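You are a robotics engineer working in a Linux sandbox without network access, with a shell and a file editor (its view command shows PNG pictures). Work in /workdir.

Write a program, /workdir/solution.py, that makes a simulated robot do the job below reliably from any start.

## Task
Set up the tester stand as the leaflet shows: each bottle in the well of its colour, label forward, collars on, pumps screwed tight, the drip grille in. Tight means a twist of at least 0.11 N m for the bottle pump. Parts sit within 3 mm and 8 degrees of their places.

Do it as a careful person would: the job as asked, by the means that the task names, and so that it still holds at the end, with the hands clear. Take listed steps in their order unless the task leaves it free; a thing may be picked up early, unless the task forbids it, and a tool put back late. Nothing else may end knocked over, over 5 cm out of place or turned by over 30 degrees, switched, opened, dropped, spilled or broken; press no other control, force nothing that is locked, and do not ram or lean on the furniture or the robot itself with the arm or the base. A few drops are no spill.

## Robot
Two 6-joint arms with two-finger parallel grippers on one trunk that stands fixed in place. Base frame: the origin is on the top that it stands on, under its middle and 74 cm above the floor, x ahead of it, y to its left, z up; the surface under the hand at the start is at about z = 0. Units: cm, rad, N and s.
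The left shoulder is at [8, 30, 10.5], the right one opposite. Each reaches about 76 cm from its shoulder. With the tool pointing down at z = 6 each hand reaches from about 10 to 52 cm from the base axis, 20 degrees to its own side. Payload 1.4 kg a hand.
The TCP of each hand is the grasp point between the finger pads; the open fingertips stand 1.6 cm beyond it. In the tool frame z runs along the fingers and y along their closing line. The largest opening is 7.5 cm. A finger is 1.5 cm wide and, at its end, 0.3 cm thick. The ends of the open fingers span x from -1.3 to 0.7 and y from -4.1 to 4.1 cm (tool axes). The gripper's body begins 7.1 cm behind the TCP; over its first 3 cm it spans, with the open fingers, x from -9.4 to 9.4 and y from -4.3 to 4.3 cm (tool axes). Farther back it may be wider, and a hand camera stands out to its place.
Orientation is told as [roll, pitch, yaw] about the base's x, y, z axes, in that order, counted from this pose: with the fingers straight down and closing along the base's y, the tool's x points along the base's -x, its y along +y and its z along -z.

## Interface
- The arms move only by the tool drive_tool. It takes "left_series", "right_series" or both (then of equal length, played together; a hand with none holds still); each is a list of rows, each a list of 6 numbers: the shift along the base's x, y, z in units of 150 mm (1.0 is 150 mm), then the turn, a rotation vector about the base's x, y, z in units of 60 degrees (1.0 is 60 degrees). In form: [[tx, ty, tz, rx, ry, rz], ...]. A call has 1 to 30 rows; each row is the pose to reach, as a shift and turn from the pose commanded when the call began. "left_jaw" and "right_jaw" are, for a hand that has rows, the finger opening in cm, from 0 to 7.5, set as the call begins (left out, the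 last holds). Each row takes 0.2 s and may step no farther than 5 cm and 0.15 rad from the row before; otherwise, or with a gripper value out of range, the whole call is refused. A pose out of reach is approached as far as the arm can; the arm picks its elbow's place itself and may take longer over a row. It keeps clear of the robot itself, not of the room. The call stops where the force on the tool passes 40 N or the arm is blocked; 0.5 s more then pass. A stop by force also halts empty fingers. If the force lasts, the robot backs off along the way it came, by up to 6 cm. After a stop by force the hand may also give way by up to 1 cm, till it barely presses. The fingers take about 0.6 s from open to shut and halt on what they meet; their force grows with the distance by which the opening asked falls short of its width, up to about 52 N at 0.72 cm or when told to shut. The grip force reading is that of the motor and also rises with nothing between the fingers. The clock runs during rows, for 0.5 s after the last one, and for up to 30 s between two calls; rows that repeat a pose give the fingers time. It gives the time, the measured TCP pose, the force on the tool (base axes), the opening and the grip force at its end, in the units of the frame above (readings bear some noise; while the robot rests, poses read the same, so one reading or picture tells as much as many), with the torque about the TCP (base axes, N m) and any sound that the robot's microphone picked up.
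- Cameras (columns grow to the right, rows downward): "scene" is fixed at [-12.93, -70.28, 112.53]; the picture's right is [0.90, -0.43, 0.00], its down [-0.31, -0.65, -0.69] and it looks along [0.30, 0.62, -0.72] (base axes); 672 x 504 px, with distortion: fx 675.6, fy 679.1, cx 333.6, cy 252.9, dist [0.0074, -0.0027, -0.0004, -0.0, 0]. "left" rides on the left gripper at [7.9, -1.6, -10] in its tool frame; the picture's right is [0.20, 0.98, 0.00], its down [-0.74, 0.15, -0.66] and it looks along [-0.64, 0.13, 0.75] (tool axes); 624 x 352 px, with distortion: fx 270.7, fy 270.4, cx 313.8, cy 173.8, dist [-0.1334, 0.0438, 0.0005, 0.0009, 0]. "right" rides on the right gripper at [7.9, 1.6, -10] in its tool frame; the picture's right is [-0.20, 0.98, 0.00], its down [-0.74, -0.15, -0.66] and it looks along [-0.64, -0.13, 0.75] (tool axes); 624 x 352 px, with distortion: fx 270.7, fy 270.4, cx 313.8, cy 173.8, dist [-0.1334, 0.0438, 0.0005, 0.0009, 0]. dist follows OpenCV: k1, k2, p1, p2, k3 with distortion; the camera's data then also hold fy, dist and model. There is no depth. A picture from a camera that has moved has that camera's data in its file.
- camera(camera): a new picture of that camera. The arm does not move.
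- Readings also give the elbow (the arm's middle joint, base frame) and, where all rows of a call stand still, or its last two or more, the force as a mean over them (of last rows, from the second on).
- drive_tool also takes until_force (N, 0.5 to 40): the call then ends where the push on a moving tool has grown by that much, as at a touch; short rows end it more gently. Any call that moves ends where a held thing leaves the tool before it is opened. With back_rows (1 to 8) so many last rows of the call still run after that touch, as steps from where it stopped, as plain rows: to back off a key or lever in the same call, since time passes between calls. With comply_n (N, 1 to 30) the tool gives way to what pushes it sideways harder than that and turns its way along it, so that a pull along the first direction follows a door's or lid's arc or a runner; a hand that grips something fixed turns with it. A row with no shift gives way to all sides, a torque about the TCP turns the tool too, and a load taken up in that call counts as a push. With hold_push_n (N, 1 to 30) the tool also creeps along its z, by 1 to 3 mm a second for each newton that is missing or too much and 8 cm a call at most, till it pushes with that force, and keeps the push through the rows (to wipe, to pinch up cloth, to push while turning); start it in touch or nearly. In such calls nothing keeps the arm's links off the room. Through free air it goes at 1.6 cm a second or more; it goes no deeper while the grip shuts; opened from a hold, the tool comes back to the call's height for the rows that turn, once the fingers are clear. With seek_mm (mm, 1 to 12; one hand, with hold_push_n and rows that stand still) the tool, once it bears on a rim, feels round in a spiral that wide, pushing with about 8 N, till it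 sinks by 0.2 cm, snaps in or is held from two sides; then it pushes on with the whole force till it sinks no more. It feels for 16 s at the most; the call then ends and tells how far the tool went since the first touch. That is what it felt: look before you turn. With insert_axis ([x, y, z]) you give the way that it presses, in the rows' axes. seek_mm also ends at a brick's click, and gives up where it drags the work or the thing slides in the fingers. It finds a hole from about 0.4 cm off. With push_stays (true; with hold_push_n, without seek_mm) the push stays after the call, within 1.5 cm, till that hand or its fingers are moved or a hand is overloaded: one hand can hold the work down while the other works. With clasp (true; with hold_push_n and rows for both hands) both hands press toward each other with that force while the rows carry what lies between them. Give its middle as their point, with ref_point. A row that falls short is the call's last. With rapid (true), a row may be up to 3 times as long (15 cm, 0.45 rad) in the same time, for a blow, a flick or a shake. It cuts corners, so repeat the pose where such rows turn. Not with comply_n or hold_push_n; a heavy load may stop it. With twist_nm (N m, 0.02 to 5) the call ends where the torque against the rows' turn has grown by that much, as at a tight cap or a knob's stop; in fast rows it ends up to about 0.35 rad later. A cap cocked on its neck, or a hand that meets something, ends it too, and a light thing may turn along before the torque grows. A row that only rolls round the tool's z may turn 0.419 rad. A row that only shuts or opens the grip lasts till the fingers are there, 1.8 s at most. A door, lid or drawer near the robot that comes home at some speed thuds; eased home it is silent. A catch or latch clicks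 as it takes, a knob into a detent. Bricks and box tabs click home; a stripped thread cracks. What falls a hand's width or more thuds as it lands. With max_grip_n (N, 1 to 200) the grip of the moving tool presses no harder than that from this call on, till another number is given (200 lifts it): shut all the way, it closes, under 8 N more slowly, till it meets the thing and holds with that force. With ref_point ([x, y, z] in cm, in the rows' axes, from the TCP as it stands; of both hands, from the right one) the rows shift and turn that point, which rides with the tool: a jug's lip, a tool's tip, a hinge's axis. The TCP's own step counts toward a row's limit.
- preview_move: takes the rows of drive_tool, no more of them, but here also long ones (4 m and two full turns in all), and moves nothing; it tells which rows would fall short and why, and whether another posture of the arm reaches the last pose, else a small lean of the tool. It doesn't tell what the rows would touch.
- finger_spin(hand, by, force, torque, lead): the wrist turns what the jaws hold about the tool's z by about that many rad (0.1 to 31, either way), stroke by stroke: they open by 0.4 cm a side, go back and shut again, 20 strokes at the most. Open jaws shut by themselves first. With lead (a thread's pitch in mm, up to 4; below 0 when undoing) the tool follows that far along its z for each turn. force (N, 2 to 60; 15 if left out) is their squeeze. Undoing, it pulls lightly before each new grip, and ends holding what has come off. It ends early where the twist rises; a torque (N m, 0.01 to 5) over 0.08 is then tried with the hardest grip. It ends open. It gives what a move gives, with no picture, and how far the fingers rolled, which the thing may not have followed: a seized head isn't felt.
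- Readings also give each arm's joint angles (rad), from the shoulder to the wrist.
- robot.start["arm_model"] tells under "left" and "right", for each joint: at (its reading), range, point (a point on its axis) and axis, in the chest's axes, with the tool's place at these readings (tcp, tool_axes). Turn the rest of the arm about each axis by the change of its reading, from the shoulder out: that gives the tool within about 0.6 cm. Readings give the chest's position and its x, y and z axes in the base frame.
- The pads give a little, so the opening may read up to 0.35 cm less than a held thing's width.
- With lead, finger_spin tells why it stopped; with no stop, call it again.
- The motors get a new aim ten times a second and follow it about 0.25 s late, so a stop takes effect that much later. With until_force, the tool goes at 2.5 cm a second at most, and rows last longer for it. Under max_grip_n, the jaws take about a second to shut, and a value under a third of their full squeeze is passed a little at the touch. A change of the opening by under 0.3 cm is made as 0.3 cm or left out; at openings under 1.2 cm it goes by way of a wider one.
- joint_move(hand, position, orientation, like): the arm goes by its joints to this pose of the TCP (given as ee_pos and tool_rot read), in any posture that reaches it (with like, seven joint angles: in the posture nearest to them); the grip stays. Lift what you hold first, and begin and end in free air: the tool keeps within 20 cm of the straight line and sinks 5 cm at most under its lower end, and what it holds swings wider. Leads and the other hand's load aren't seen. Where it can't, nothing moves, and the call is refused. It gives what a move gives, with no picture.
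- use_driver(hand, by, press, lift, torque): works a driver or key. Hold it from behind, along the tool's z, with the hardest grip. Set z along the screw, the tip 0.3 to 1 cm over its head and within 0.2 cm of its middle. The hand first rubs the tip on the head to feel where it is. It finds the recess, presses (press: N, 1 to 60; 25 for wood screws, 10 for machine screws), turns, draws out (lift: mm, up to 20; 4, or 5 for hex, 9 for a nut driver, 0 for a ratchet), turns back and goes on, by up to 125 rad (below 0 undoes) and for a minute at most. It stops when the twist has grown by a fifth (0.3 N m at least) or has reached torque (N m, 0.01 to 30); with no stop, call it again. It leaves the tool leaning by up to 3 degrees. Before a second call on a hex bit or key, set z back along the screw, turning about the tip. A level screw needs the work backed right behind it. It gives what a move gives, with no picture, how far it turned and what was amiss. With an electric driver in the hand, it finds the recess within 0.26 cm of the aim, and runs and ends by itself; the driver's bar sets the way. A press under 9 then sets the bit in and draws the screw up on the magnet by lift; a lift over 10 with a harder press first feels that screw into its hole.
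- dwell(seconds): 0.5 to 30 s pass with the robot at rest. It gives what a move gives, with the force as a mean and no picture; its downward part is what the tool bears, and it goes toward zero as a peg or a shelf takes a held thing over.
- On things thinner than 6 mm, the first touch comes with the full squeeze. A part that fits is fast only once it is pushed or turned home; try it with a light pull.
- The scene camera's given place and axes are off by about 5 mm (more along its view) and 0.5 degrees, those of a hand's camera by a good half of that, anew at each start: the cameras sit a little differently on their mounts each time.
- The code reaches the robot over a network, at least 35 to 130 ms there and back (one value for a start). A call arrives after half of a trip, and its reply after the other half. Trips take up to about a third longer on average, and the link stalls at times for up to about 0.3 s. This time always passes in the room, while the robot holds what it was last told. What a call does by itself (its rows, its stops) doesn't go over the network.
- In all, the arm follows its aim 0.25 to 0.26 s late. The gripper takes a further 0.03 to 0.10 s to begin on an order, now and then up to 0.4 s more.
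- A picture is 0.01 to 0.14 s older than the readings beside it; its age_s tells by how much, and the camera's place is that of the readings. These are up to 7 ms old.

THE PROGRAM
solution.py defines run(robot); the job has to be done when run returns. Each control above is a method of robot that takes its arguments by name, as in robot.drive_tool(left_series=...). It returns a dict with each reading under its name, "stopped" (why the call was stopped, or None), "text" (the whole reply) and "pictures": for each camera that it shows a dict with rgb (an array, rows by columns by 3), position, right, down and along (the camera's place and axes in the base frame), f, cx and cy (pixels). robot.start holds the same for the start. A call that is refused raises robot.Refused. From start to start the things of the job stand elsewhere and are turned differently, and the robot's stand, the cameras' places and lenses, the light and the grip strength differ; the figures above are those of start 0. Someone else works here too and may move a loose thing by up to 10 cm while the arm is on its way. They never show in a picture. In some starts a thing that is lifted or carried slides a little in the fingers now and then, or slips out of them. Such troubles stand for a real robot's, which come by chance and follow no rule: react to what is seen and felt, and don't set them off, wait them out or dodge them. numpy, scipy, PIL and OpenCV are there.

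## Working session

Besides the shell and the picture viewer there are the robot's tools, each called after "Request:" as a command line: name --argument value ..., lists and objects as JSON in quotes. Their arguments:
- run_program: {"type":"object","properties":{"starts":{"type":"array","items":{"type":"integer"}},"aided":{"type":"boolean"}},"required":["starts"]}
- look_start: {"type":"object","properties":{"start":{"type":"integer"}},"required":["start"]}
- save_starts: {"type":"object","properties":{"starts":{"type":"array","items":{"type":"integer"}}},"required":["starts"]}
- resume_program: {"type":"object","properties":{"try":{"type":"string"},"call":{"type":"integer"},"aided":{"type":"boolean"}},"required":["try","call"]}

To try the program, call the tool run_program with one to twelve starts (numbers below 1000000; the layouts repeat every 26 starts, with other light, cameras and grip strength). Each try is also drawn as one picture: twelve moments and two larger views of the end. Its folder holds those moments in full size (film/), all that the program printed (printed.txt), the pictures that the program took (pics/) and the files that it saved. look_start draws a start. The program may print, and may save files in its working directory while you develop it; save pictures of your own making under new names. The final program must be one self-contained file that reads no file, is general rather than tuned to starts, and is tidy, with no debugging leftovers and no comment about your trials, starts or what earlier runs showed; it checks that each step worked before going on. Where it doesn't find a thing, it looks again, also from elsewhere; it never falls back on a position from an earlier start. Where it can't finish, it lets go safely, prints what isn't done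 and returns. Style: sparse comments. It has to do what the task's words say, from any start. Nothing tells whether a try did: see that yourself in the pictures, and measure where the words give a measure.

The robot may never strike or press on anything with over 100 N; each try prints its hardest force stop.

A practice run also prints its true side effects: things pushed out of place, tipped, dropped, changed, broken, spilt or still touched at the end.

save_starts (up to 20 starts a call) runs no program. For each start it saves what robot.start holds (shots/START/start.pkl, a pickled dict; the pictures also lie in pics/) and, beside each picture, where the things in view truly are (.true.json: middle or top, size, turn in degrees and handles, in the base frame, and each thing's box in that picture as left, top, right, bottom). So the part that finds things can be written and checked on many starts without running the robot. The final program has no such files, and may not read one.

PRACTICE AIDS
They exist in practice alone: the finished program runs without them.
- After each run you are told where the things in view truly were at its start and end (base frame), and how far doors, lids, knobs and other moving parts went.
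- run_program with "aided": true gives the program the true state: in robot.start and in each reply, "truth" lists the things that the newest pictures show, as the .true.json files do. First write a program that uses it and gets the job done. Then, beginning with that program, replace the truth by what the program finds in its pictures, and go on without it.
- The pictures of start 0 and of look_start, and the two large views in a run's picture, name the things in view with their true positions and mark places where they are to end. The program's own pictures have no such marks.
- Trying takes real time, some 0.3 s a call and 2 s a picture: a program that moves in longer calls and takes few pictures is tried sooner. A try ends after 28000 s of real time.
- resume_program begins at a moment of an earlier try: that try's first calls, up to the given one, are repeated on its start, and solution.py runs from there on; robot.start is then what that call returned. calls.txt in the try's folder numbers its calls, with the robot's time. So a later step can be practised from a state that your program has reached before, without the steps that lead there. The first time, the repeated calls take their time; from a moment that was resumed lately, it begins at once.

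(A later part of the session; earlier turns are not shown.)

```bash
cd /workdir/dev; cat p7.py p8.py
```

```text
# ---------------------------------------------------------------- keeping track of the things

JITTER = np.diag(np.square([0.25, 0.25, 0.18, 0.012, 0.012, 0.02]))


class Lookout(Rig):
    """Finds the things, and finds them again when they have moved. A thing is sure once it was seen well from near."""

    def __init__(self, robot):
        super().__init__(robot)
        self.random, self.blanks = np.random.default_rng(0), {}
        self.tags = np.zeros((4, 4))
        self.firsts = [self.develop(hand, robot.start["pictures"][hand]) for hand in HANDS]
        self.cells, self.scanned, self.bare = np.zeros((0, 3)), np.zeros(0), 0.0

    def of_kind(self, kind, colour=None):
        return [thing for thing in self.things if isinstance(thing, kind) and colour in (None, thing.colour)]

    def missing(self):
        wanted = [(Bottle, colour, 1) for colour in COLOURS] + [(Collar, None, 4), (Pump, None, 4), (Grille, None, 1)]
        return [(kind, colour) for kind, colour, count in wanted if sum(t.sure for t in self.of_kind(kind, colour)) < count]

    def on_table(self, points):
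        """Whether points lie on the table round the stand, where an arm can get at them."""
        x, y, _ = carry(inv(self.stand.pose), points).T
        out = np.min([norm(points[:, :2] - base[:2]) for base in BASES.values()], 0)
        return (np.abs(x + 4) < 60) & (np.abs(y + 4) < 34) & (out > 7) & (out < 80) & (norm(points[:, :2]) > 6)

    def is_bare(self, points):
        """Whether the table itself has been seen all round under points."""
        bare = cv2.erode(cv2.morphologyEx(self.bare, cv2.MORPH_CLOSE, np.ones((5, 5))), np.ones((7, 7)))
        return sample(bare, (points[..., :2] - AREA[0])[..., ::-1]) > 0.7

    def floors(self, picture, uv, z):
        """The points seen at a pixel that are z above the table or above the stand's top."""
        spots = [picture.on_level(uv, z + level)[0] for level in (0, Stand.TOP)]
        low, high = [(np.abs(point(inv(self.stand.pose), p)[:2]) < (Stand.LENGTH, Stand.DEPTH)).all() for p in spots]
        return spots[1:] if low else spots if high else spots[:1]

    def in_view(self, picture, thing):
        marks = carry(thing.pose, thing.skin)
        return np.mean(picture.shows(picture.project(marks)) & ~self.covers(thing).block(picture.pose[:3, 3], marks))

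    def unexplained(self, picture, kind):
        mask = picture.hidden.copy()
        clouds = [corners(s) for t in self.standing() if t.sure and isinstance(t, (kind, Leaflet)) for s in t.solids()]
        clouds += [corners(s) for arm in self.arms.values() if arm.load for s in arm.load.solids(arm.tool @ arm.grip)]
        if kind in (Bottle, Collar):
            clouds.append(carry(self.stand.pose, grid([-15, 15], [-0.9, 0.2], [Stand.TOP])))
            if point(inv(self.stand.pose), picture.pose[:3, 3])[1] < -Stand.DEPTH:
                clouds.append(carry(self.stand.pose, grid([-16, 16], [-Stand.DEPTH], [0, Stand.TOP])))
        for cloud in clouds:
            picture.hide(cloud, 2, mask)
        return mask < 0.5

    def candidates(self, picture, kind, colour):
        """Things of one kind, fitted to what is still unexplained in the picture."""
        covers = self.covers()
        for starts, spread in GUESSES[kind](picture, self.unexplained(picture, kind), colour, self.floors):
            thing = kind(starts[0], colour)
            if self.on_table(thing.centre[None])[0] and self.in_view(picture, thing) > 0.15:
                fit = fit_thing(thing, picture, starts, spread, 1.8 if kind is Bottle else 0.9, covers)
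                thing.pose, thing.spread = fit.pose, fit.covariance
                thing.merit = fit.quality ** 2 * fit.share * thing.odds(fit.pose) * min(picture.scale(thing.centre), 14)
                if fit.quality > (0.2 if kind is Grille else 0.38) and fit.support > 6:
                    yield thing, fit

    def judge(self, thing, fit, picture):
        """Reads a bottle's label or a pump's spout, and tells whether the picture leaves no doubt about the thing."""
        scale = picture.scale(thing.centre)
        if isinstance(thing, Pump) and scale > 11 and fit.quality > 0.4:
            turn = spout_turn(picture, thing.pose, [t for t in self.of_kind(Pump) if t.sure and norm(t.centre - thing.centre) > 2.5])
            if abs(turn) > 0.35:
                other = Fit(thing.draw, thing.pose @ flat(0, 0, turn), [picture], thing.spread + JITTER, (3, 2, 2), covers=self.covers(thing))
                thing.pose = other.pose if other.support > fit.support + 5 else thing.pose
        if isinstance(thing, Bottle) and scale > 6.5 and fit.quality > 0.5:
            thing.label += label_evidence(picture, thing, self.covers(thing))
            if thing.label < 0:
                thing.pose, thing.label = thing.pose @ flat(0, 0, PI), -thing.label
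        if isinstance(thing, Grille):
            return fit.quality > 0.55 and fit.share > 0.4 and scale > 7 and count_slots(picture, thing.pose, self.covers(thing)) == 0
        eased = 0.04 * min(len(thing.views), 3)
        return (fit.quality > 0.58 - eased and fit.share > 0.6 - 1.5 * eased and scale > 9 - 12 * eased
                and (thing.ready or len(thing.views) > 2))

    def discover(self, picture, kind, colour):
        found = sorted(self.candidates(picture, kind, colour), key=lambda item: -item[0].merit)
        stale = [old for old in self.of_kind(kind, colour) if not old.sure]
        apart = {Grille: 15.0, Bottle: 5.0}.get(kind, 2.8)
        for thing, fit in found:
            rivals = [old for old in self.of_kind(kind, colour) if norm(old.centre - thing.centre) < apart]
            if any(old not in stale for old in rivals):
                continue
            stale = [old for old in stale if old not in rivals]
            for old in rivals:
                if isinstance(thing, Bottle) and old.pose[:3, 0] @ thing.pose[:3, 0] < 0:
                    thing.pose = thing.pose @ flat(0, 0, PI)
                thing.views, thing.failures, thing.stuck, thing.tried = old.views, old.failures, old.stuck, old.tried
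                thing.label = old.label * (abs(old.pose[:3, 0] @ thing.pose[:3, 0]) > 0.85)
            thing.sure = self.judge(thing, fit, picture) and (kind, colour) in self.missing()
            if thing.sure or all(thing.merit > 0.8 * old.merit for old in rivals):
                self.things = [old for old in self.things if old not in rivals] + [thing]
        for old in stale:
            if picture.camera != "scene" and picture.scale(old.centre) > 6 and self.in_view(picture, old) > 0.7:
                old.merit *= 0.3
        keep = (kind, colour) in self.missing()
        self.things = [t for t in self.things if t.sure or t not in self.of_kind(kind, colour) or (keep and t.merit > 0.15)]

    def refit(self, thing, picture, slack=1.0):
        """Fits a known thing anew; None where the picture shows too little of it."""
        if self.in_view(picture, thing) < 0.2:
            return None
        starts = [thing.pose] + ([align_grille(picture, thing.pose, 0.6)] if isinstance(thing, Grille) else [])
        fit = fit_thing(thing, picture, starts, thing.spread + slack ** 2 * JITTER, 0.5 + 0.3 * slack, self.covers(thing), thing.pose)
        return fit if fit.share > 0.2 and fit.expected > 10 else None

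    def check(self, thing, picture):
        """Follows a sure thing in a new picture; tells whether it was seen where it should be."""
        scale = picture.scale(thing.centre)
        if picture.camera == "scene":
            fit = self.refit(thing, picture, 2.0) if self.calibration.count("scene") else None
        else:
            fit = self.refit(thing, picture) if scale > 7 else None
        if fit is None:
            return False
        if fit.quality > 0.42 and fit.strain < 5:
            if scale > 8 and picture.camera != "scene" and fit.share > 0.3:
                thing.pose, thing.spread = fit.pose, fit.covariance
                self.judge(thing, fit, picture)
            return True
        if fit.share > 0.5 and (scale > 9 or fit.quality < (0.03 if isinstance(thing, Grille) else 0.2)):
            self.doubt(thing)
        return False

    def doubt(self, thing):
        """The thing may have moved: it is looked for anew, beginning round its last place."""
        thing.sure, thing.seated, thing.merit, thing.label, thing.views = False, False, 1.5, 0.0, []
        self.scanned *= np.where(norm(self.cells - thing.centre) < 16, 0.0, 0.8)

    def notice(self, picture):
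        """Brings all that is known up to date with a picture; gives the things that it confirms."""
        confirmed = [t for t in self.standing(self.stand, *self.fixtures) if t.sure and not t.seated and self.check(t, picture)]
        for kind, colour in self.missing():
            self.discover(picture, kind, colour)
        certain = [t for t in self.loose() if t.sure]
        self.things = [t for t in self.things if t.sure or self.gaps(t, t.pose[None], certain)[0] > -1]
        eye = picture.pose[:3, 3]
        seen = picture.shows(picture.project(self.cells)) & ~self.covers().block(eye, self.cells)
        sharpness = np.minimum(picture.scale(self.cells) * np.sqrt(np.abs(unit(eye - self.cells)[:, 2])) / 7, 1)
        self.scanned = np.maximum(self.scanned, seen * sharpness * (0.6 if picture.camera == "scene" else 1))
        xs, ys, uv = from_above(picture, 1.0, 0.0)
        hidden = self.covers().block(eye, grid(xs, ys, [0])).reshape(uv.shape[:2]) | ~picture.shows(uv)
        self.bare = np.maximum(self.bare, sample(picture.mask("table"), uv) * ~hidden, dtype=np.float32)
        if picture.camera != "scene":
            self.follow_fixtures(picture)
        return confirmed

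    def follow_fixtures(self, picture):
        """The leaflet stands loose; the rack is bolted down, but seems a little off where the arm is."""
        leaflet, rack = self.fixtures[:2]
        if picture.scale(leaflet.centre) > 5:
            fit = fit_thing(leaflet, picture, [leaflet.pose], leaflet.spread + JITTER * 0.2, 1.8 + leaflet.spread[0, 0] / 2, self.covers(leaflet))
            if fit.quality > 0.45 and fit.support > 15:
                leaflet.pose, leaflet.spread = flat(*fit.pose[:2, 3], yaw_of(fit.pose)), fit.covariance + JITTER * 0.5
        rack.pose = self.stand.pose @ Rack.BESIDE_STAND
        if picture.scale(rack.centre) > 9:
            fit = fit_thing(rack, picture, [rack.pose], rack.SPREAD, 1.0, self.covers(rack))
            if fit.quality > 0.55 and fit.support > 25 and fit.strain < 3.5:
                rack.pose = fit.pose

    def best_view(self, arms, points, gain, avoid=()):
        """The arm and posture whose picture gains most; gain(scales, directions) rates each point from each posture."""
        options = []
        for arm in arms:
            pool, blank = self.pools[arm.hand], self.blanks[arm.hand]
            pool = pool[self.random.random(len(pool)) < min(1.0, 150 / len(points) + 0.2)]
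            cameras = forward(arm.hand, pool) @ self.calibration.mount(arm.hand)
            local = carry(inv(cameras), points)
            scales = blank.focal[0] / norm(local) * blank.shows(blank.lens(local))
            directions = unit(cameras[:, None, :3, 3] - points)
            effort = 1 + travel(arm.q, pool) / 45 + 0.25 * (not self.other(arm).parked)
            for q in avoid:
                effort *= 1 + 3 * np.exp(-0.5 * (norm(pool - q) / 0.7) ** 2)
            gains = gain(scales, directions) / effort[:, None]
            best = np.argsort(-gains.sum(1))[:90]
            best = best[self.room(arm).clearance(pool[best], arm.balls(7.5)) > 2.3][:25]
            options += [(gains[k], cameras[k, :3, 3], arm, pool[k]) for k in best]
        covers = Covers([s for t in self.standing() if t.sure and not isinstance(t, Collar) for s in t.solids()])
        worth = [gains[~covers.block(eye, points)].sum() for gains, eye, _, _ in options]
        if not options or max(worth) <= 0:
            raise Trouble("no free place to look from")
        return options[int(np.argmax(worth))][2:]

    def look_for(self, kinds):
        """One more picture, from where it helps most with unsure things of these kinds and with unseen table."""
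        lacking = [(kind, colour) for kind, colour in self.missing() if kind in kinds]
        unsure = [t for t in self.things if not t.sure and (type(t), t.colour) in lacking]
        unsure = sorted(unsure, key=lambda t: -t.merit * 0.6 ** len(t.views))[:14]
        marks = [carry(t.pose, t.skin[np.linspace(0, len(t.skin) - 1, 6).astype(int)] * 1.15) + 0.4 * EZ for t in unsure]
        if self.scanned.mean() > 0.85:
            self.scanned *= 0.4

        def gain(scales, directions):
            gains = np.zeros(scales.shape)
            for k, thing in enumerate(unsure):
                own = slice(6 * k, 6 * k + 6)
                way = directions[:, own].mean(1)
                appeal = min(thing.merit, 2.0) * 0.6 ** len(thing.views) * (0.3 + (scales[:, own] > 0).mean(1) ** 3)
                for earlier in thing.views:
                    appeal = appeal * np.minimum(0.15 + angle_between(way, earlier), 1)
                if isinstance(thing, Bottle):
                    appeal = appeal * (0.3 + np.minimum(1.4 * np.abs(way @ thing.pose[:3, 1]), 0.7))
                if isinstance(thing, Grille):
                    appeal = appeal * np.clip(2 * way @ thing.pose[:3, 2], 0.05, 1)
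                gains[:, own] = appeal[:, None] * np.clip((scales[:, own] - 5) / 6, 0, 1) ** 2
            rest = slice(6 * len(unsure), None)
            sharpness = np.minimum(scales[:, rest] * np.sqrt(np.abs(directions[:, rest, 2])) / 7, 1)
            gains[:, rest] = 0.06 * np.maximum(sharpness - self.scanned, 0) * (1.2 - self.scanned)
            return gains

        arm, q = self.best_view(self.arms.values(), np.concatenate(marks + [self.cells]), gain)
        self.go(arm, q, 7.5)
        picture = self.look(arm.hand)
        for thing in unsure:
            if picture.scale(thing.centre) > 6 and picture.shows(picture.project(thing.centre)):
                thing.views.append(unit(picture.pose[:3, 3] - thing.centre))
        self.notice(picture)

    def search(self, *kinds, pictures=30):
        """Looks round until all things of these kinds are sure."""
        for _ in range(pictures):
            if not any(kind in kinds for kind, _ in self.missing()):
                return True
            self.look_for(kinds)
        return False

    def find_stand(self):
        """Goes by the scene camera, with the arms swung out of its view; where the stand stays hidden, by the hands' cameras."""
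        fits, pictures = [], list(self.firsts)
        for arm in self.arms.values():
            arm.glide([self.resting(arm, 0.0)], jaw=7.5)
        for swings in ((0.8, 0.8), (1.6, 1.6), (0.0, 0.0), (1.6, -0.5), (-0.5, 1.6), (0.8, 0.8)):
            for arm, swing in sorted(zip(self.arms.values(), swings), key=lambda item: -item[1]):
                arm.glide([self.resting(arm, swing)])
< truncated lines 247-265 >
....sum() >= 3:
            self.stand.colours = [COLOURS[k] for k in order]

    def get_bearings(self):
        """Finds the stand and what is round it, and learns how the cameras sit on the hands."""
        self.find_stand()
        for hand, first in zip(HANDS, self.firsts):
            blank = self.blanks[hand] = self.develop(hand, self.robot.camera(camera=hand)["pictures"][hand])
            self.calibration.see_fingers(hand, [first, blank])
            blank.hidden, blank.pose = np.zeros_like(blank.hidden), self.calibration.mount(hand)
            blank.hidden[:8], blank.hidden[290:], blank.hidden[:, :10], blank.hidden[:, -10:] = 1, 1, 1, 1
            for cloud in finger_clouds(7.5):
                blank.hide(cloud, 8)
        cells = grid(*(np.arange(*ends, 3.5) for ends in AREA.T), [1.2])
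        scene, at = self.look("scene"), self.stand.pose
        leaflet, rack = Leaflet(at), Rack(at @ Rack.BESIDE_STAND)
        starts = [at @ flat(x, y, 0.03) for x in np.arange(-14, 23, 4) for y in (27, 30, 33)]
        leaflet.pose = fit_thing(leaflet, scene, starts, (3, 2, 0.1, 0.003, 0.003, 0.08), 3).pose
        wall = Wall(at @ flat(0, max((inv(at) @ leaflet.pose)[1, 3], 30) + 11))
        self.fixtures = [leaflet, rack, wall, Cartons(at @ Cartons.BESIDE_STAND)]
        for fixture in self.fixtures:
            fixture.sure = True
        inside = np.min([distance_to(s, cells) for t in self.fixtures for s in t.solids()], 0) < 0.5
        cells[distance_to(self.stand.solids()[0], cells) < 0, 2] += Stand.TOP
        self.cells = cells[self.on_table(cells) & ~inside]
        self.scanned = np.zeros(len(self.cells))
        self.notice(scene)

    def calibrate_both(self):
        for arm in sorted(self.arms.values(), key=lambda arm: norm(BASES[arm.hand] - self.stand.pose[:3, 3])):
            self.calibrate(arm)
        if "tag" in self.stand.colours or min(map(self.calibration.count, HANDS)) < 2:
            raise Trouble("the stand and the colours of its wells can't be made out")

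    def calibrate(self, arm):
        marks = np.r_[Stand.TAGS, Stand.TAGS, grid([-16, 16], [-6, 6], [Stand.TOP])] + 0.3 * EZ
        visited = []
        while len(visited) < 8 and (self.calibration.count(arm.hand) < 4 or "tag" in self.stand.colours):
            _, q = self.best_view([arm], carry(self.stand.pose, marks), lambda scales, directions: np.minimum(scales, 11)
                                  * np.minimum(directions[..., 2], 0.7), visited)
            visited.append(q)
            self.go(arm, q, 7.5)
            picture = self.look(arm.hand)
            if self.calibration.count(arm.hand):
                self.notice(picture)
                self.read_tags(picture)
            if len(visited) == 2:
                self.notice(self.look("scene"))


# ---------------------------------------------------------------- planning moves

# grip is the tool's pose in the thing's frame, target the thing's pose in the stand's frame
Move = namedtuple("Move", "cost thing arm grip opening width target final")
LIFT, HOP = 3.5 * EZ, 3.0
# things are put down only well within the table's edges: this part of it, in the stand's frame
WORKPLACE = np.array([(-48, -31), (46, 24)])


def stations(thing, tools, rise):
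    """The tool at the thing, backed off it, and lifting it."""
    return np.array([tools, tools @ pose((0, 0, -thing.BACK)), shifted(tools, rise)])


def reach(arm, thing, tools, rise):
    """The postures at the stations, and what it costs to be so near the joints' ends."""
    q, margin = arm.solve(stations(thing, tools, rise))
    margin = np.where(np.abs(q - q[0]).max((0, -1)) < 1.0, margin.min(0), -1)
    return q, np.where(margin > 0.05, 0.12 / np.maximum(margin, 0.01) + 0.3 * np.maximum(np.abs(q[0, ..., 4]) - 0.9, 0), np.inf)


def tightness(room, q, opening, leeway):
    """What it costs to have so little room at the stations, and something between the camera and the fingers."""
    balls, gap = gripper_balls(room.hand, opening), np.full(q.shape[1], FAR)
    for postures in (q[0], q[1], (q[0] + q[1]) / 2, q[2], (q[0] + q[2]) / 2):
        free = gap > 0.1
        gap[free] = np.minimum(gap[free], room.clearance(postures[free], balls, 0.75) + leeway[free])
    sight = np.linspace(balls[-1] * (1, 1, 1, 0.5), (0, 0, 4.5, 0), 8)[1:-2]
    blind = room.gaps(moved_balls(forward(room.hand, q[1]), sight)) < 0
    return np.where(gap > 0.1, 0.8 / np.clip(gap, 0.1, 1.5) - 0.53 + 3 * blind, np.inf)


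def chain_costs(costs, stops, taking, lying, holding):
    """The least costs, from given ones on, of having a thing lie at each place and of having it in each hold."""
    for _ in range(3):
        holding = np.minimum(holding, (lying[:, None] + costs).min(0) + taking)
        lying = np.minimum(lying, (holding + costs).min(1) + stops)
    return lying, holding


class Planner(Lookout):
    """Chooses arms and grips, and spots on the table where a thing is put down to be taken anew."""

    def holder(self, thing):
        return next((arm for arm in self.arms.values() if arm.load is thing), None)

    def spots(self, thing, count):
        """Free places on the bare table, and what each costs for being near other things."""
        cells = self.cells[self.random.integers(len(self.cells), size=6 * count)]
        cells = cells + self.random.uniform(-1.7, 1.7, cells.shape)
        holder = self.holder(thing)
        rests = np.r_[thing.rests(), [thing.laid_down()]] if holder and holder.setbacks > 5 else thing.rests()
        rests = self.random.choice(rests, len(cells))
        places = hinge(2, self.random.uniform(-PI, PI, len(cells)), cells * (1, 1, 0)) @ rests
        points = carry(places, thing.skin[::1 + len(thing.skin) // 16])
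        local = carry(inv(self.stand.pose), points)[..., :2]
        out = np.array([norm(points[..., :2] - base[:2]) for base in (*BASES.values(), MAST[0])])
        reaches = out[:2].mean(2).min(0)
        keep = np.flatnonzero(self.is_bare(points).all(1) & (out.min((0, 2)) > 11) & (reaches < 54)
                              & ((local > WORKPLACE[0]) & (local < WORKPLACE[1])).all((1, 2)))[:3 * count]
        gaps = self.gaps(thing, places[keep], self.standing(thing))
        costs = 0.8 * (FAR - gaps) + 0.15 * np.maximum(reaches[keep] - 42, 0)
        for other in self.loose(thing):
            costs += 4 * other.hindered * (norm(places[keep, :3, 3] - other.centre) < 19)
        if holder and holder.setbacks > 2:
            costs += 0.2 * norm(places[keep, :2, 3] - holder.tool[:2, 3])
        return places[keep][gaps > 1.2][:count], costs[gaps > 1.2][:count]

    def odd_grips(self, thing, arm, shaft):
        """A few grips from any side, found by trying many and varying those that leave the hand most room."""
        room, itself, balls = self.room(arm, thing, alone=True), Room(None, [thing], []), gripper_balls(arm.hand, shaft.opening)
        room.ground, rise = self.level(thing), self.way_out(thing)
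        low, high = np.array([(0, -4, -3.3, -0.55), (shaft.length, 4, 3.3, 0.55)])
        tries = self.random.uniform(low, high, (40000, 4))
        for blur in (0.04, 0.03, 0.02, 0.01, 0):
            q, costs = reach(arm, thing, thing.pose @ round_shaft(shaft, *tries.T), rise)
            keep = np.flatnonzero(np.isfinite(costs))[:1000]
            tries, q = tries[keep], q[:, keep]
            tools, squared = (thing.pose @ round_shaft(shaft, *(tries * (1, 1, 1, askew)).T) for askew in (1, 0))
            sweeps = [moved_balls(tools @ pose(-back * EZ), balls) for back in (0, 1.5, 3)]
            own = np.min([itself.gaps(sweep) for sweep in sweeps + [moved_balls(squared, finger_balls(shaft.width + 0.5))]], 0)
            worth = np.min([room.clearance(postures, balls, 0.75) for postures in q], 0).clip(max=1)
            worth += 4 * np.minimum(own - 0.2, 0) - 0.6 * np.abs(tries[:, 3]) - 0.05 * costs[keep]
            order = np.argsort(-worth)[:30]
            best = tries[order[own[order] > 0.08][:3]]
            tries = np.repeat(tries[order], 20, 0)
            tries = np.clip(tries + self.random.normal(0, blur, tries.shape) * (high - low), low, high)
        return Grips(round_shaft(shaft, *best.T), *(np.full(len(best), value) for value in (shaft.width, shaft.opening, 7.0)))

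    def catches(self, thing, grips):
        """Whether each grip would catch another thing between the fingers as well."""
        room, gaps = Room(None, self.loose(thing), []), np.zeros(len(grips.width))
        for width in set(grips.width):
            own = grips.width == width
            gaps[own] = room.gaps(moved_balls(thing.pose @ grips.tool[own], finger_balls(max(width - 1, 0))))
        return gaps < -0.05 - thing.daring

    def first_move(self, thing, grips, seats, spots, spot_costs, aside):
        """The first move of the cheapest chain to a seat; room for the hand is checked only where a good chain needs it."""
        holder, arms = self.holder(thing), list(self.arms.values())
        if holder:
            grips = joined(with_openings(inv(holder.grip)[None], holder.width, np.zeros(1)), grips)
        places, count = np.r_[[thing.pose], seats, spots], len(grips.cost)
        sizes = 1, len(seats), len(spots)
        rises = np.repeat([self.way_out(thing), thing.hover * EZ, LIFT], sizes, 0)[:, None]
        tools = shifted(places, np.outer(np.repeat([0, 0.3, 0], sizes), EZ))[:, None] @ grips.tool
        q, costs = zip(*(reach(arm, thing, tools, rises) for arm in arms))
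        q, costs = np.concatenate(q, 2), np.concatenate(costs, 1)
        costs[1:1 + len(seats)] += np.tile(thing.seat_costs(grips.tool), 2)
        repeats = np.zeros((2, count))
        for arm, tool in thing.tried:
            repeats[arms.index(arm)] += np.exp(-norm(displacement(tool, tools[0]) / np.repeat([3, 0.4], 3)) ** 2)
        costs[0] += np.where((repeats < 2.3) & ~self.catches(thing, grips), 4 * repeats, np.inf).ravel()
        rooms = [self.room(arm, thing, alone=True) for arm in arms]
        taking = np.tile(HOP + grips.cost, 2)
        stops = np.r_[np.inf, np.full(len(seats), np.inf), spot_costs]
        start, held = np.repeat([np.inf if holder else 0, np.inf, np.inf], sizes), np.full(2 * count, np.inf)
        if holder:
            held[arms.index(holder) * count + np.arange(2)] = grips.cost[:2]
        ends = np.repeat([np.inf, 0, 20 if aside else np.inf], sizes)
        known = np.isinf(costs)
        for _ in range(60):
            before, into = chain_costs(costs, stops, taking, start, held)
            after, onward = chain_costs(costs, stops, taking, ends, np.full(2 * count, np.inf))
            after[1:1 + len(seats)] = np.inf if aside else 0
            first = held if holder else costs[0] + taking
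            totals = first + costs + after[:, None]
            i, j = np.unravel_index(totals.argmin(), totals.shape)
            if np.isinf(totals[i, j]):
                return None
            through = costs + np.minimum(before[:, None] + onward, into + after[:, None])
            through[0, j] = through[i, j] = 0
            through[known] = np.inf
            if through.min() > totals[i, j] + 1e-6 or (known[[0, i], j].all() and i <= len(seats)):
                break
            rows, holds = np.unravel_index(np.argsort(through, axis=None)[:min(150, np.isfinite(through).sum())], costs.shape)
            known[rows, holds] = True
            for side, opening in set(zip(holds // count, grips.opening[holds % count])):
                own = (holds // count == side) & (grips.opening[holds % count] == opening)
                for level, daring, part in ((self.level(thing), thing.daring, own & (rows == 0)), (0.0, 0.0, own & (rows > 0))):
                    rooms[side].ground = level
                    costs[rows[part], holds[part]] += tightness(rooms[side], q[:, rows[part], holds[part]], opening,
                                                                daring + 0.35 * np.isfinite(held[holds[part]]))
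        else:
            return None
        return Move(totals[i, j], thing, arms[j // count], *(column[j % count] for column in (grips.tool, grips.opening, grips.width)),
                    inv(self.stand.pose) @ places[i], i <= len(seats))

    def level(self, thing):
        """The table's height as the pictures of a thing on it give it."""
        return min(carry(thing.pose, thing.skin)[:, 2].min(), 0.0)

    def way_out(self, thing):
        """The shift that brings the thing free: upward, or sideways from under the rack."""
        if isinstance(thing, Pump) and thing.tilt < 0.5 and thing.pose[2, 3] > 6:
            return thing.hover * EZ
        inward = min(((base - thing.centre) * (1, 1, 0) for base in BASES.values()), key=norm)
        lift = LIFT + unit(inward) * np.clip(0.2 * (norm(inward) - 60), 0, 1.2)
        if self.gaps(thing, shifted(thing.pose, lift)[None], self.fixtures)[0] > -0.7:
            return lift
        shifts = np.concatenate([circle(radius, 0.5, 24) for radius in range(2, 12)])
        places = shifted(thing.pose, shifts)
        gaps = np.minimum(self.gaps(thing, places, self.fixtures), 0.7) + np.minimum(self.gaps(thing, places, self.standing(thing)), 0)
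        return shifts[np.argmax(gaps - 0.1 * norm(shifts))]

    def brushed(self, move, margin):
        """The loose things that the arm comes so near to at the ends of a move."""
        thing, hand = move.thing, move.arm.hand
        tools = np.r_[stations(thing, thing.pose @ move.grip, self.way_out(thing)), [self.stand.pose @ move.target @ move.grip]]
        balls = arm_balls(hand, move.arm.solve(tools[:3 + move.final])[0], gripper_balls(hand, move.opening))
        return [other for other in self.loose(thing) if Room(hand, [other], []).gaps(balls).min() < margin]

    def plan(self, thing, seats, aside=False):
        """A move that brings the thing to one of the seats or nearer to it; aside, only to a spot where it can wait."""
        others = self.loose(thing)
        if not aside:
            seats = seats[self.gaps(thing, seats, others) > 0.25]
        if not len(seats):
            return None
        grips, holder = thing.grips(), self.holder(thing)
        move = None if aside else self.first_move(thing, grips, seats, seats[:0], [], aside)
        for last in (False, True):
            if last and not move and not holder and thing.failures and thing.SHAFTS:
                grips = joined(grips, *(self.odd_grips(thing, arm, shaft) for arm in self.arms.values() for shaft in thing.SHAFTS))
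                aside = True
            if move is None or (move.final and move.cost > (6 if holder else 6 + HOP)):
                move = self.first_move(thing, grips, seats, *self.spots(thing, 110000 // len(grips.cost)), aside) or move
        if move and not holder:
            covered = self.gaps(thing, shifted(thing.pose, np.outer([1.0, 2.0, 3.0], EZ)), others).min() < -0.1
            move = move._replace(cost=move.cost + 6 * covered + 2 * thing.failures)
        return move
```

```bash
cd /workdir/dev; cat p9.py pb.py
```

```text
# ---------------------------------------------------------------- taking things and putting them in place

# where an opening is tried for, in units of its play: along the camera's view, and across it
BESIDE = ((0, 0), (0, 0), (-1, 0), (1, 0), (-2, 0), (2, 0), (0, 1), (0, -1))


def levelled(place, axes):
    """The place, turned about the vertical so that it matches those axes best."""
    match = axes[:2, :2] @ place[:2, :2].T
    return turned(place, math.atan2(match[1, 0] - match[0, 1], np.trace(match)) * EZ, place[:3, 3])


class Hands(Planner):
    def back_off(self, arm, distance):
        """Draws the hand back along its fingers, or as nearly so as the arm can."""
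        inward = unit((BASES[arm.hand] - arm.tool[:3, 3]) * (1, 1, 0))
        ways = unit(-arm.tool[:3, 2] + np.array([0 * EZ, 0.5 * EZ, 0.4 * inward, -0.4 * inward, 2 * EZ]))
        tools = shifted(arm.tool, distance * np.r_[ways, 0.6 * ways])
        margins = arm.solve(inv(arm.error) @ tools)[1]
        arm.line(tools[np.minimum(margins, 0.01).argmax()], exact=False)

    def edge_away(self, arm):
        """Takes an arm that is hemmed in a little way toward more room."""
        room, count = self.room(arm), 200
        shifts = self.random.normal(0, 1.1, (count, 3)) + self.random.uniform(0, 3, (count, 2)) @ [EZ, -arm.tool[:3, 2]]
        q, margin = arm.solve(inv(arm.error) @ shifted(arm.tool @ pose(axes=rot(self.random.normal(0, 0.07, (count, 3)))), shifts))
        gaps = np.array([room.clearance(arm.q + share * (q - arm.q), arm.balls(), 0.5) for share in np.linspace(0, 1, 6)])
        worth = gaps[-1] + 5 * (gaps.min(0) - gaps[0]) + 3 * np.minimum(margin, 0.2) - 99 * ((margin < 0) | (travel(arm.q, q) > 6))
        if worth.max() > gaps[0, 0]:
            arm.glide([q[worth.argmax()]], 0.3)

    def watch(self, arm, picture):
        """Makes sure that the load still lies in the hand as it did; one that has slid badly is to be put down and taken anew."""
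        grip = arm.grip
        self.see_load(arm, picture)
        slid = step_between(grip, arm.grip)
        if norm(slid[:3]) > 0.8 or norm(slid[3:5]) > 0.15 or abs(slid[5]) > 0.3:
            arm.setbacks += 2 * (norm(slid[3:5]) > 0.2 if isinstance(arm.load, Pump) else norm(slid[:3]) > 1.5)
            raise Trouble(f"the {arm.load} has slid in the fingers")

    def has_risen(self, bottle, picture, rise):
        """Whether a seated bottle and its collar are rather seen that much above their seats."""
        parts = [part for part in self.seated((Bottle, Collar)) if norm((part.pose - bottle.pose)[:2, 3]) < 2]
        still, risen = (sum(Fit(part.draw, shifted(part.pose, up * EZ), [picture], (0.25, 0.25, 0.15, 0.03, 0.03, 0.02), (6, 4, 2),
                                covers=self.covers(*parts)).support for part in parts) for up in (0, rise))
        return risen > 1.2 * still + 5

    def withdraw(self, arm, shift):
        """Tells whether the load came away by that shift; a pump that has caught in its thread is lowered again."""
        for bottle in self.seated(Bottle):
            if isinstance(arm.load, Pump) and norm((arm.tool @ arm.grip)[:3, 3] - point(bottle.pose, Pump.REST * EZ)) < 1.2:
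                arm.line(shifted(arm.tool, 1.3 * EZ), 4)
                if self.has_risen(bottle, self.look(arm.hand), 1.3):
                    arm.line(shifted(arm.tool, -1.5 * EZ), 3, free=False)
                    return False
                shift = np.maximum(shift[2] - 1.3, 0) * EZ
        arm.line(shifted(arm.tool, shift), 6)
        return True

    def approach(self, move):
        """Brings the open fingers round the thing, looking at it twice on the way."""
        arm, thing = move.arm, move.thing
        self.go(arm, arm.solve(stations(thing, thing.pose @ move.grip, LIFT)[1])[0], move.opening)
        for back in (1.8, 0):
            planned = thing.pose
            if thing not in self.notice(self.look(arm.hand)) and not (thing.sure and (thing.failures > 1 or not back)):
                raise Trouble(f"the {thing} is not seen where it was")
            room, tool = self.room(arm, thing), thing.pose @ move.grip
            room.ground = self.level(thing) - 0.2
            q = arm.solve(inv(arm.error) @ tool[None])[0]
            if thing.pose[:3, 0] @ planned[:3, 0] < 0.9 and not isinstance(thing, Collar):
                raise Trouble(f"the {thing} lies otherwise than it seemed")
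            if arm.solve(tool)[1] < 0.01 or room.clearance(q, gripper_balls(arm.hand, move.opening), 1)[0] < -0.05 - thing.daring:
                raise Trouble(f"the {thing} can't be taken as planned")
            arm.line(tool @ pose((0, 0, -back)), 6 if back else 3.5)
        arm.settle(tool, 0.25, weights=(1, 1, 1.5))
        if norm(point(arm.tool, PADS) - point(tool, PADS)) > 0.7:
            thing.tried += 2 * [(arm, tool)]
            self.back_off(arm, thing.BACK)
            raise Trouble(f"the {arm.hand} hand doesn't get to the {thing}")

    def release(self, arm, opening):
        back = arm.load.BACK
        arm.let_go(opening)
        self.back_off(arm, back)

    def pick(self, move):
        arm, thing = move.arm, move.thing
        thing.tried.append((arm, thing.pose @ move.grip))
        self.approach(move)
        grip = inv(arm.tool) @ thing.pose
        arm.jaws(0, thing.SQUEEZE)
        arm.load, arm.grip, arm.span, arm.sharp, arm.setbacks = thing, squeezed(thing, grip), arm.width, 0.8, 0
        arm.seized = arm.grip
        if not max(move.width - 0.45, 0.12) < arm.span < move.width + 0.45:
            self.release(arm, move.opening)
            self.doubt(thing)
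            raise Trouble(f"the fingers closed to {arm.span:.1f} cm on the {thing}")
        if self.withdraw(arm, self.way_out(thing)):
            self.watch(arm, self.look(arm.hand))
        else:
            thing.seated = True
            self.release(arm, move.opening)

    def height(self, arm, seat):
        return (arm.tool @ arm.grip - seat)[2, 3]

    def hover(self, arm, target, bottle, height, within):
        """Holds the load that high over its target, as the hand's camera sees both; gives the target in the base frame."""
        thing = arm.load
        on_neck = isinstance(thing, Pump) and height < 4
        lowest = circle(1.2, 0, 4) if bottle and height < 4 else thing.skin[thing.skin[:, 2] < thing.skin[:, 2].min() + 0.01]
        for k in range(4):
            picture = self.look(arm.hand, bottle)
            if not on_neck:
                self.watch(arm, picture)
            seat = levelled(self.stand.pose @ target, arm.tool @ arm.grip) if bottle else self.stand.pose @ target
            tool, marks = shifted(seat, height * EZ) @ inv(arm.grip), carry(arm.grip, np.r_[lowest, [4 * EZ]])
            if arm.miss(tool, marks) < within * (1 + 0.25 * k):
                break
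            arm.settle(tool, 0.7 * within, marks)
        if arm.miss(tool, marks) > 1.0:
            arm.setbacks += 1
            raise Trouble(f"the {thing} is held up over its seat")
        return seat

    def sink(self, arm, seat, height):
        """Lowers the load step by step, with a light push where it sticks; tells whether it got there."""
        start = self.height(arm, seat)
        for level in np.linspace(start, height, 2 + int(max(start - height, 0) / 1.5))[1:]:
            for push in (0, 0.6):
                arm.line(shifted(seat, (level - push) * EZ) @ inv(arm.grip), 3, free=False)
                behind = self.height(arm, seat) - max(level, 0)
                if not 0.35 < behind < 0.95:
                    break
            if behind > 0.42:
                return False
        return True

    def pass_gate(self, arm, target, bottle, gate):
        """Takes the load through one opening; where it is held up, lifts it and tries beside."""
        along = unit(-arm.tool[:3, 0] * (1, 1, 0) + arm.tool[:3, 2] * (1, 1, 0)) @ self.stand.pose[:3, :3]
        seat = levelled(self.stand.pose @ target, arm.tool @ arm.grip) if bottle else self.stand.pose @ target
        for ahead, across in BESIDE:
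            q = arm.solve(shifted(seat, 0.3 * EZ)[None] @ inv(arm.grip))[0]
            if self.room(arm, alone=True).clearance(q, gripper_balls(arm.hand, arm.width), 0.75)[0] < -0.4:
                arm.setbacks += 1
                raise Trouble(f"the hand has no room to put the {arm.load} in as it is held")
            arm.line(shifted(seat, (gate.entry + 0.5) * EZ) @ inv(arm.grip), 4)
            offset = gate.play * (ahead * along + across * np.cross(EZ, along))
            seat = self.hover(arm, shifted(target, offset), bottle, gate.entry + 0.4, 0.5 * gate.play)
            if self.sink(arm, seat, gate.inside) or not self.withdraw(arm, (gate.entry + 0.5 - self.height(arm, seat)) * EZ):
                return seat
        arm.setbacks += 2
        raise Trouble(f"the {arm.load} doesn't go in")

    def insert(self, arm, target, bottle):
        """Takes the load to its seat, or else straight out again."""
        thing, seat = arm.load, self.stand.pose @ target
        try:
            for gate in thing.GATES:
                seat = self.pass_gate(arm, target, bottle, gate)
            if gate.inside > thing.RELEASE + 0.2:
                self.sink(arm, seat, thing.RELEASE)
        except Trouble:
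            if self.withdraw(arm, max(thing.hover - self.height(arm, seat), 0) * EZ):
                raise
        return levelled(self.stand.pose @ target, arm.tool @ arm.grip) if bottle else self.stand.pose @ target

    def put(self, move, bottle):
        """Brings the load to the move's target, a seat or a spot on the table, and lets it go there."""
        arm, thing = move.arm, move.thing
        above = shifted(self.stand.pose @ move.target, thing.hover * EZ if move.final else LIFT)
        tilt = max(thing.tilt, angle_between(above[:3, 2], EZ), 0.2) + 0.3
        self.go(arm, arm.solve(above @ inv(arm.grip))[0], upright=(arm.grip[:3, 2], tilt) if isinstance(thing, Bottle) else None)
        picture = self.look(arm.hand, bottle)
        self.watch(arm, picture)
        if move.final:
            place = self.insert(arm, move.target, bottle)
        else:
            self.notice(picture)
            place = self.stand.pose @ move.target
            if self.gaps(thing, place[None], self.standing())[0] < 0.5:
                raise Trouble(f"the spot for the {thing} is taken")
            self.sink(arm, place, -0.7)
            arm.line(shifted(arm.tool, 0.1 * EZ), 3, free=False)
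        thing.pose, thing.spread, thing.tried = place, np.diag(np.square(thing.SPREAD)) / 8, []
        self.release(arm, move.opening)
        return self.look(arm.hand, bottle)


# ---------------------------------------------------------------- the job

ORDER = Grille, Bottle, Collar, Pump
COUNTS = {Grille: 1, Bottle: 4, Collar: 4, Pump: 4}
PATIENCE = 24


class Job(Fitter):
    subject = None

    def bottle_under(self, place):
        return min(self.seated(Bottle), key=lambda bottle: norm((bottle.pose - place)[:2, 3]))

    def seats(self, thing):
        """The thing's places in the finished stand that are still empty."""
        if isinstance(thing, Grille):
            places = hinge(2, np.array([0, PI]), Stand.TROUGH)
        elif isinstance(thing, Bottle):
            places = pose(Stand.WELLS[[self.stand.colours.index(thing.colour)]])
        else:
            taken = [point(inv(self.stand.pose), other.centre) for other in self.seated(type(thing))]
            places = np.concatenate([hinge(2, np.arange(24) * PI / 12, well + (Pump.REST if isinstance(thing, Pump) else Bottle.SHOULDER) * EZ)
                                     for well in Stand.WELLS if all(abs(other[0] - well[0]) > 3 for other in taken)])
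        return self.stand.pose @ places

    def due(self):
        """The kind of thing that the leaflet wants next."""
        return next((kind for kind in ORDER if len(self.seated(kind)) < COUNTS[kind]), None)

    def move_for(self, thing):
        return self.plan(thing, self.seats(thing), aside=not (thing.ready and isinstance(thing, self.due())))

    def in_the_way(self, thing):
        """The loose things that hinder the move that there would be without them."""
        everything, others = self.things, self.loose(thing)
        self.things = [other for other in everything if other not in others]
        try:
            move = self.move_for(thing)
        finally:
            self.things = everything
        places = np.r_[[thing.pose], self.seats(thing)[::6] if isinstance(thing, self.due()) else [thing.pose]]
        thing.hindered = True
        return [other for other in others if self.gaps(thing, places, [other]).min() < 0.4] + (self.brushed(move, 1.5) if move else [])

    def choose(self):
        """The cheapest move for a thing that is due, else for a thing that is in its way."""
        things = [thing for thing in self.loose() if isinstance(thing, self.due()) and thing.sure]
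        tried, cramped = list(things), []
        while things:
            moves = sorted(filter(None, map(self.move_for, things)), key=lambda move: move.cost)
            for move in moves:
                if not (move.thing.stuck and self.brushed(move, 0.8)):
                    return move
            cramped += moves
            hindering = [other for thing in things for other in self.in_the_way(thing)]
            things = [other for other in self.loose(*tried) if other.sure and other in hindering]
            tried += things
        if cramped:
            return cramped[0]
        for thing in tried:
            thing.failures, thing.stuck = thing.failures + 1, thing.stuck + 1
            if thing.stuck % 3 == 0:
                thing.tried = []
                self.doubt(thing)
        return None

    def in_seat(self, thing, picture):
        """Whether the picture shows the thing in the seat that its pose names, and where it is; None if it isn't seen."""
        seat, covers = thing.pose, self.covers(thing)
        starts = [align_grille(picture, seat) if isinstance(thing, Grille) else seat]
        if not isinstance(thing, Grille):
            starts += [nudged(seat, np.r_[0, 0, thing.GATES[-1].entry, tilt]) for tilt in circle(0.15, 0, 4)]
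        fits = [fit_thing(thing, picture, [start], (0.4, 0.4, 0.5, 0.1, 0.1, 0.1), 0.6, covers, start) for start in starts]
        fit = max(fits, key=lambda fit: fit.support * (1.15 if fit is fits[0] else 1))
        marks = thing.skin[thing.skin[:, 2] >= 0]
        off = carry(fit.pose, marks) - carry(levelled(seat, fit.pose) if isinstance(thing, (Collar, Pump)) else seat, marks)
        if fit.quality < 0.3 or fit.support < 6:
            return None, seat
        return bool(np.abs(off[:, 2]).max() < thing.PROUD and norm(off[:, :2].mean(0)) < thing.ASTRAY), fit.pose

    def confirm(self, thing, picture=None):
        """Tells whether the thing is in its seat, looking from elsewhere too if it doesn't seem so; else notes where it is."""
        bottle = self.bottle_under(thing.pose) if isinstance(thing, (Collar, Pump)) else None
        marks = carry(thing.pose, thing.skin[thing.skin[:, 2] >= 0][::3] * 1.2) + 0.4 * EZ
        thing.seated, visited, found = True, [], []
        for _ in range(3):
            if picture is None:
                arm, q = self.best_view(self.arms.values(), marks, lambda scales, _: np.minimum(scales, 14) ** 2, visited)
                visited.append(q)
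                self.go(arm, q, 7.5)
                picture = self.look(arm.hand, bottle)
            seated, place = self.in_seat(thing, picture)
            if seated and isinstance(thing, Pump):
                thing.pose = levelled(thing.pose, place @ flat(0, 0, spout_turn(picture, place, set(self.of_kind(Pump)) - {thing})))
            if seated:
                return True
            picture = None
            found += [place] * (seated is not None)
            if len(found) == 2:
                break
        if found:
            thing.pose, thing.seated = found[-1], False
        else:
            self.doubt(thing)
        return False

    def deliver(self, thing):
        move = self.move_for(thing) if self.holder(thing).setbacks < 3 else None
        move = move or self.plan(thing, self.seats(thing), aside=True)
        if not move:
            raise Trouble(f"there is no place for the {thing} as it is held")
        bottle = self.bottle_under(self.stand.pose @ move.target) if move.final and isinstance(thing, (Collar, Pump)) else None
        picture = self.put(move, bottle)
        if not move.final:
            if thing not in self.notice(picture) or not thing.ready:
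                self.doubt(thing)
        elif not self.confirm(thing, picture):
            raise Trouble(f"the {thing} is not in its seat")

    def undone(self):
        counts = {f"{kind.__name__.lower()}(s) not in place": COUNTS[kind] - len(self.seated(kind)) for kind in ORDER}
        counts["pump(s) not tight"] = sum(not pump.tight for pump in self.seated(Pump))
        return {what: count for what, count in counts.items() if count}

    def step(self):
        """Puts down the thing that is held, or screws down a pump, or takes the next thing."""
        self.subject = next((arm.load for arm in self.arms.values() if arm.load), None)
        if self.subject:
            return self.deliver(self.subject)
        self.subject = next((pump for pump in self.seated(Pump) if not pump.tight), None)
        if self.subject:
            return self.screw(self.subject, self.bottle_under(self.subject.pose))
        if any(kind in (Bottle, self.due()) for kind, _ in self.missing()):
            self.park_both()
            self.notice(self.look("scene"))
            self.search(Bottle, self.due(), pictures=6)
        move = self.choose()
        if not move:
            self.look_again()
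            raise Trouble(f"no {self.due().__name__.lower()} can be taken")
        self.subject = move.thing
        self.pick(move)

    def park_both(self):
        for arm in sorted(self.arms.values(), key=lambda arm: arm.parked):
            self.park(arm)

    def look_again(self):
        """Looks for what is missing, in the empty seats too; where no picture is clear, the likeliest find is taken for it."""
        kind = self.due()
        for thing in self.things:
            thing.merit *= 1 if thing.sure else 0.4
        self.search(*ORDER, pictures=8)
        for thing in sorted(self.of_kind(kind), key=lambda thing: -thing.merit):
            thing.sure = thing.sure or (thing.merit > 2.5 and (kind, thing.colour) in self.missing())
        for colour in [colour for other, colour in self.missing() if other is kind]:
            for place in self.seats(kind(np.eye(4), colour))[::24]:
                thing = kind(place, colour)
                if (kind, colour) in self.missing() and self.confirm(thing):
                    thing.sure, thing.merit = True, 10.0
                    self.things.append(thing)

    def regain(self, arm):
        """The load has slipped: what still hangs in the fingers is to be put down near by, what is gone is to be looked for."""
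        thing, pads = arm.load, point(arm.tool, PADS)
        if arm.width < 0.6 or (isinstance(thing, Bottle) and pads[2] < Bottle.MOUTH + 1):
            thing.pose = flat(*pads[:2]) @ thing.rests()[0]
            self.doubt(thing)
            return self.release(arm, 7.5)
        if isinstance(thing, Bottle) and arm.width < 2.5:
            arm.grip = arm.seized = inv(arm.tool) @ flat(*pads[:2], yaw_of(arm.tool @ arm.grip), pads[2] - 10.6)
        arm.span, arm.sharp, arm.setbacks = arm.width, 1.0, arm.setbacks + 3
        self.see_load(arm, self.look(arm.hand))

    def recover(self, trouble):
        """Takes note of what went wrong, and of what has left the fingers."""
        if self.subject:
            self.subject.failures += 1
            if self.subject.failures % 4 == 0 and self.subject in self.loose():
                self.doubt(self.subject)
        for arm in self.arms.values():
            arm.setbacks += 1
            if arm.load and abs(arm.width - arm.span) > min(0.25, 0.5 * arm.span):
                self.regain(arm)
        if isinstance(trouble, HemmedIn):
            self.edge_away(trouble.arm)

    def attempt(self, action, tries=1):
        """Tells whether the action went through, at one of so many tries."""
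        mishaps = Trouble, ValueError, self.robot.Refused
        for _ in range(tries):
            try:
                action()
                return True
            except mishaps as trouble:
                print(trouble)
                with contextlib.suppress(*mishaps):
                    self.recover(trouble)
        return False

    def work(self):
        """Goes on step by step for as long as the job gets nearer to its end."""
        fewest, patience = math.inf, PATIENCE
        while self.undone() and patience:
            self.attempt(self.step)
            left = sum(self.undone().values()) + COUNTS[Pump] - len(self.seated(Pump))
            fewest, patience = min(left, fewest), PATIENCE if left < fewest else patience - 1

    def review(self):
        """The grille is the one part that nothing holds down."""
        for grille in self.seated(Grille):
            self.confirm(grille)

    def finish(self):
        """Puts down what is still held and takes both hands clear."""
        for arm in self.arms.values():
            if arm.load:
                arm.setbacks += 3
                self.deliver(arm.load)
        self.park_both()


def run(robot):
    job = Job(robot)
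    if job.attempt(job.get_bearings, 2) and job.attempt(job.calibrate_both, 4):
        job.attempt(lambda: job.search(*ORDER), 3)
        job.work()
        if not job.undone():
            job.attempt(job.review, 2)
            job.work()
        job.attempt(job.finish, 10)
    for what, count in job.undone().items():
        print(f"Not done: {count} {what}")
    if not job.undone():
        print("The tester stand is set up.")
```

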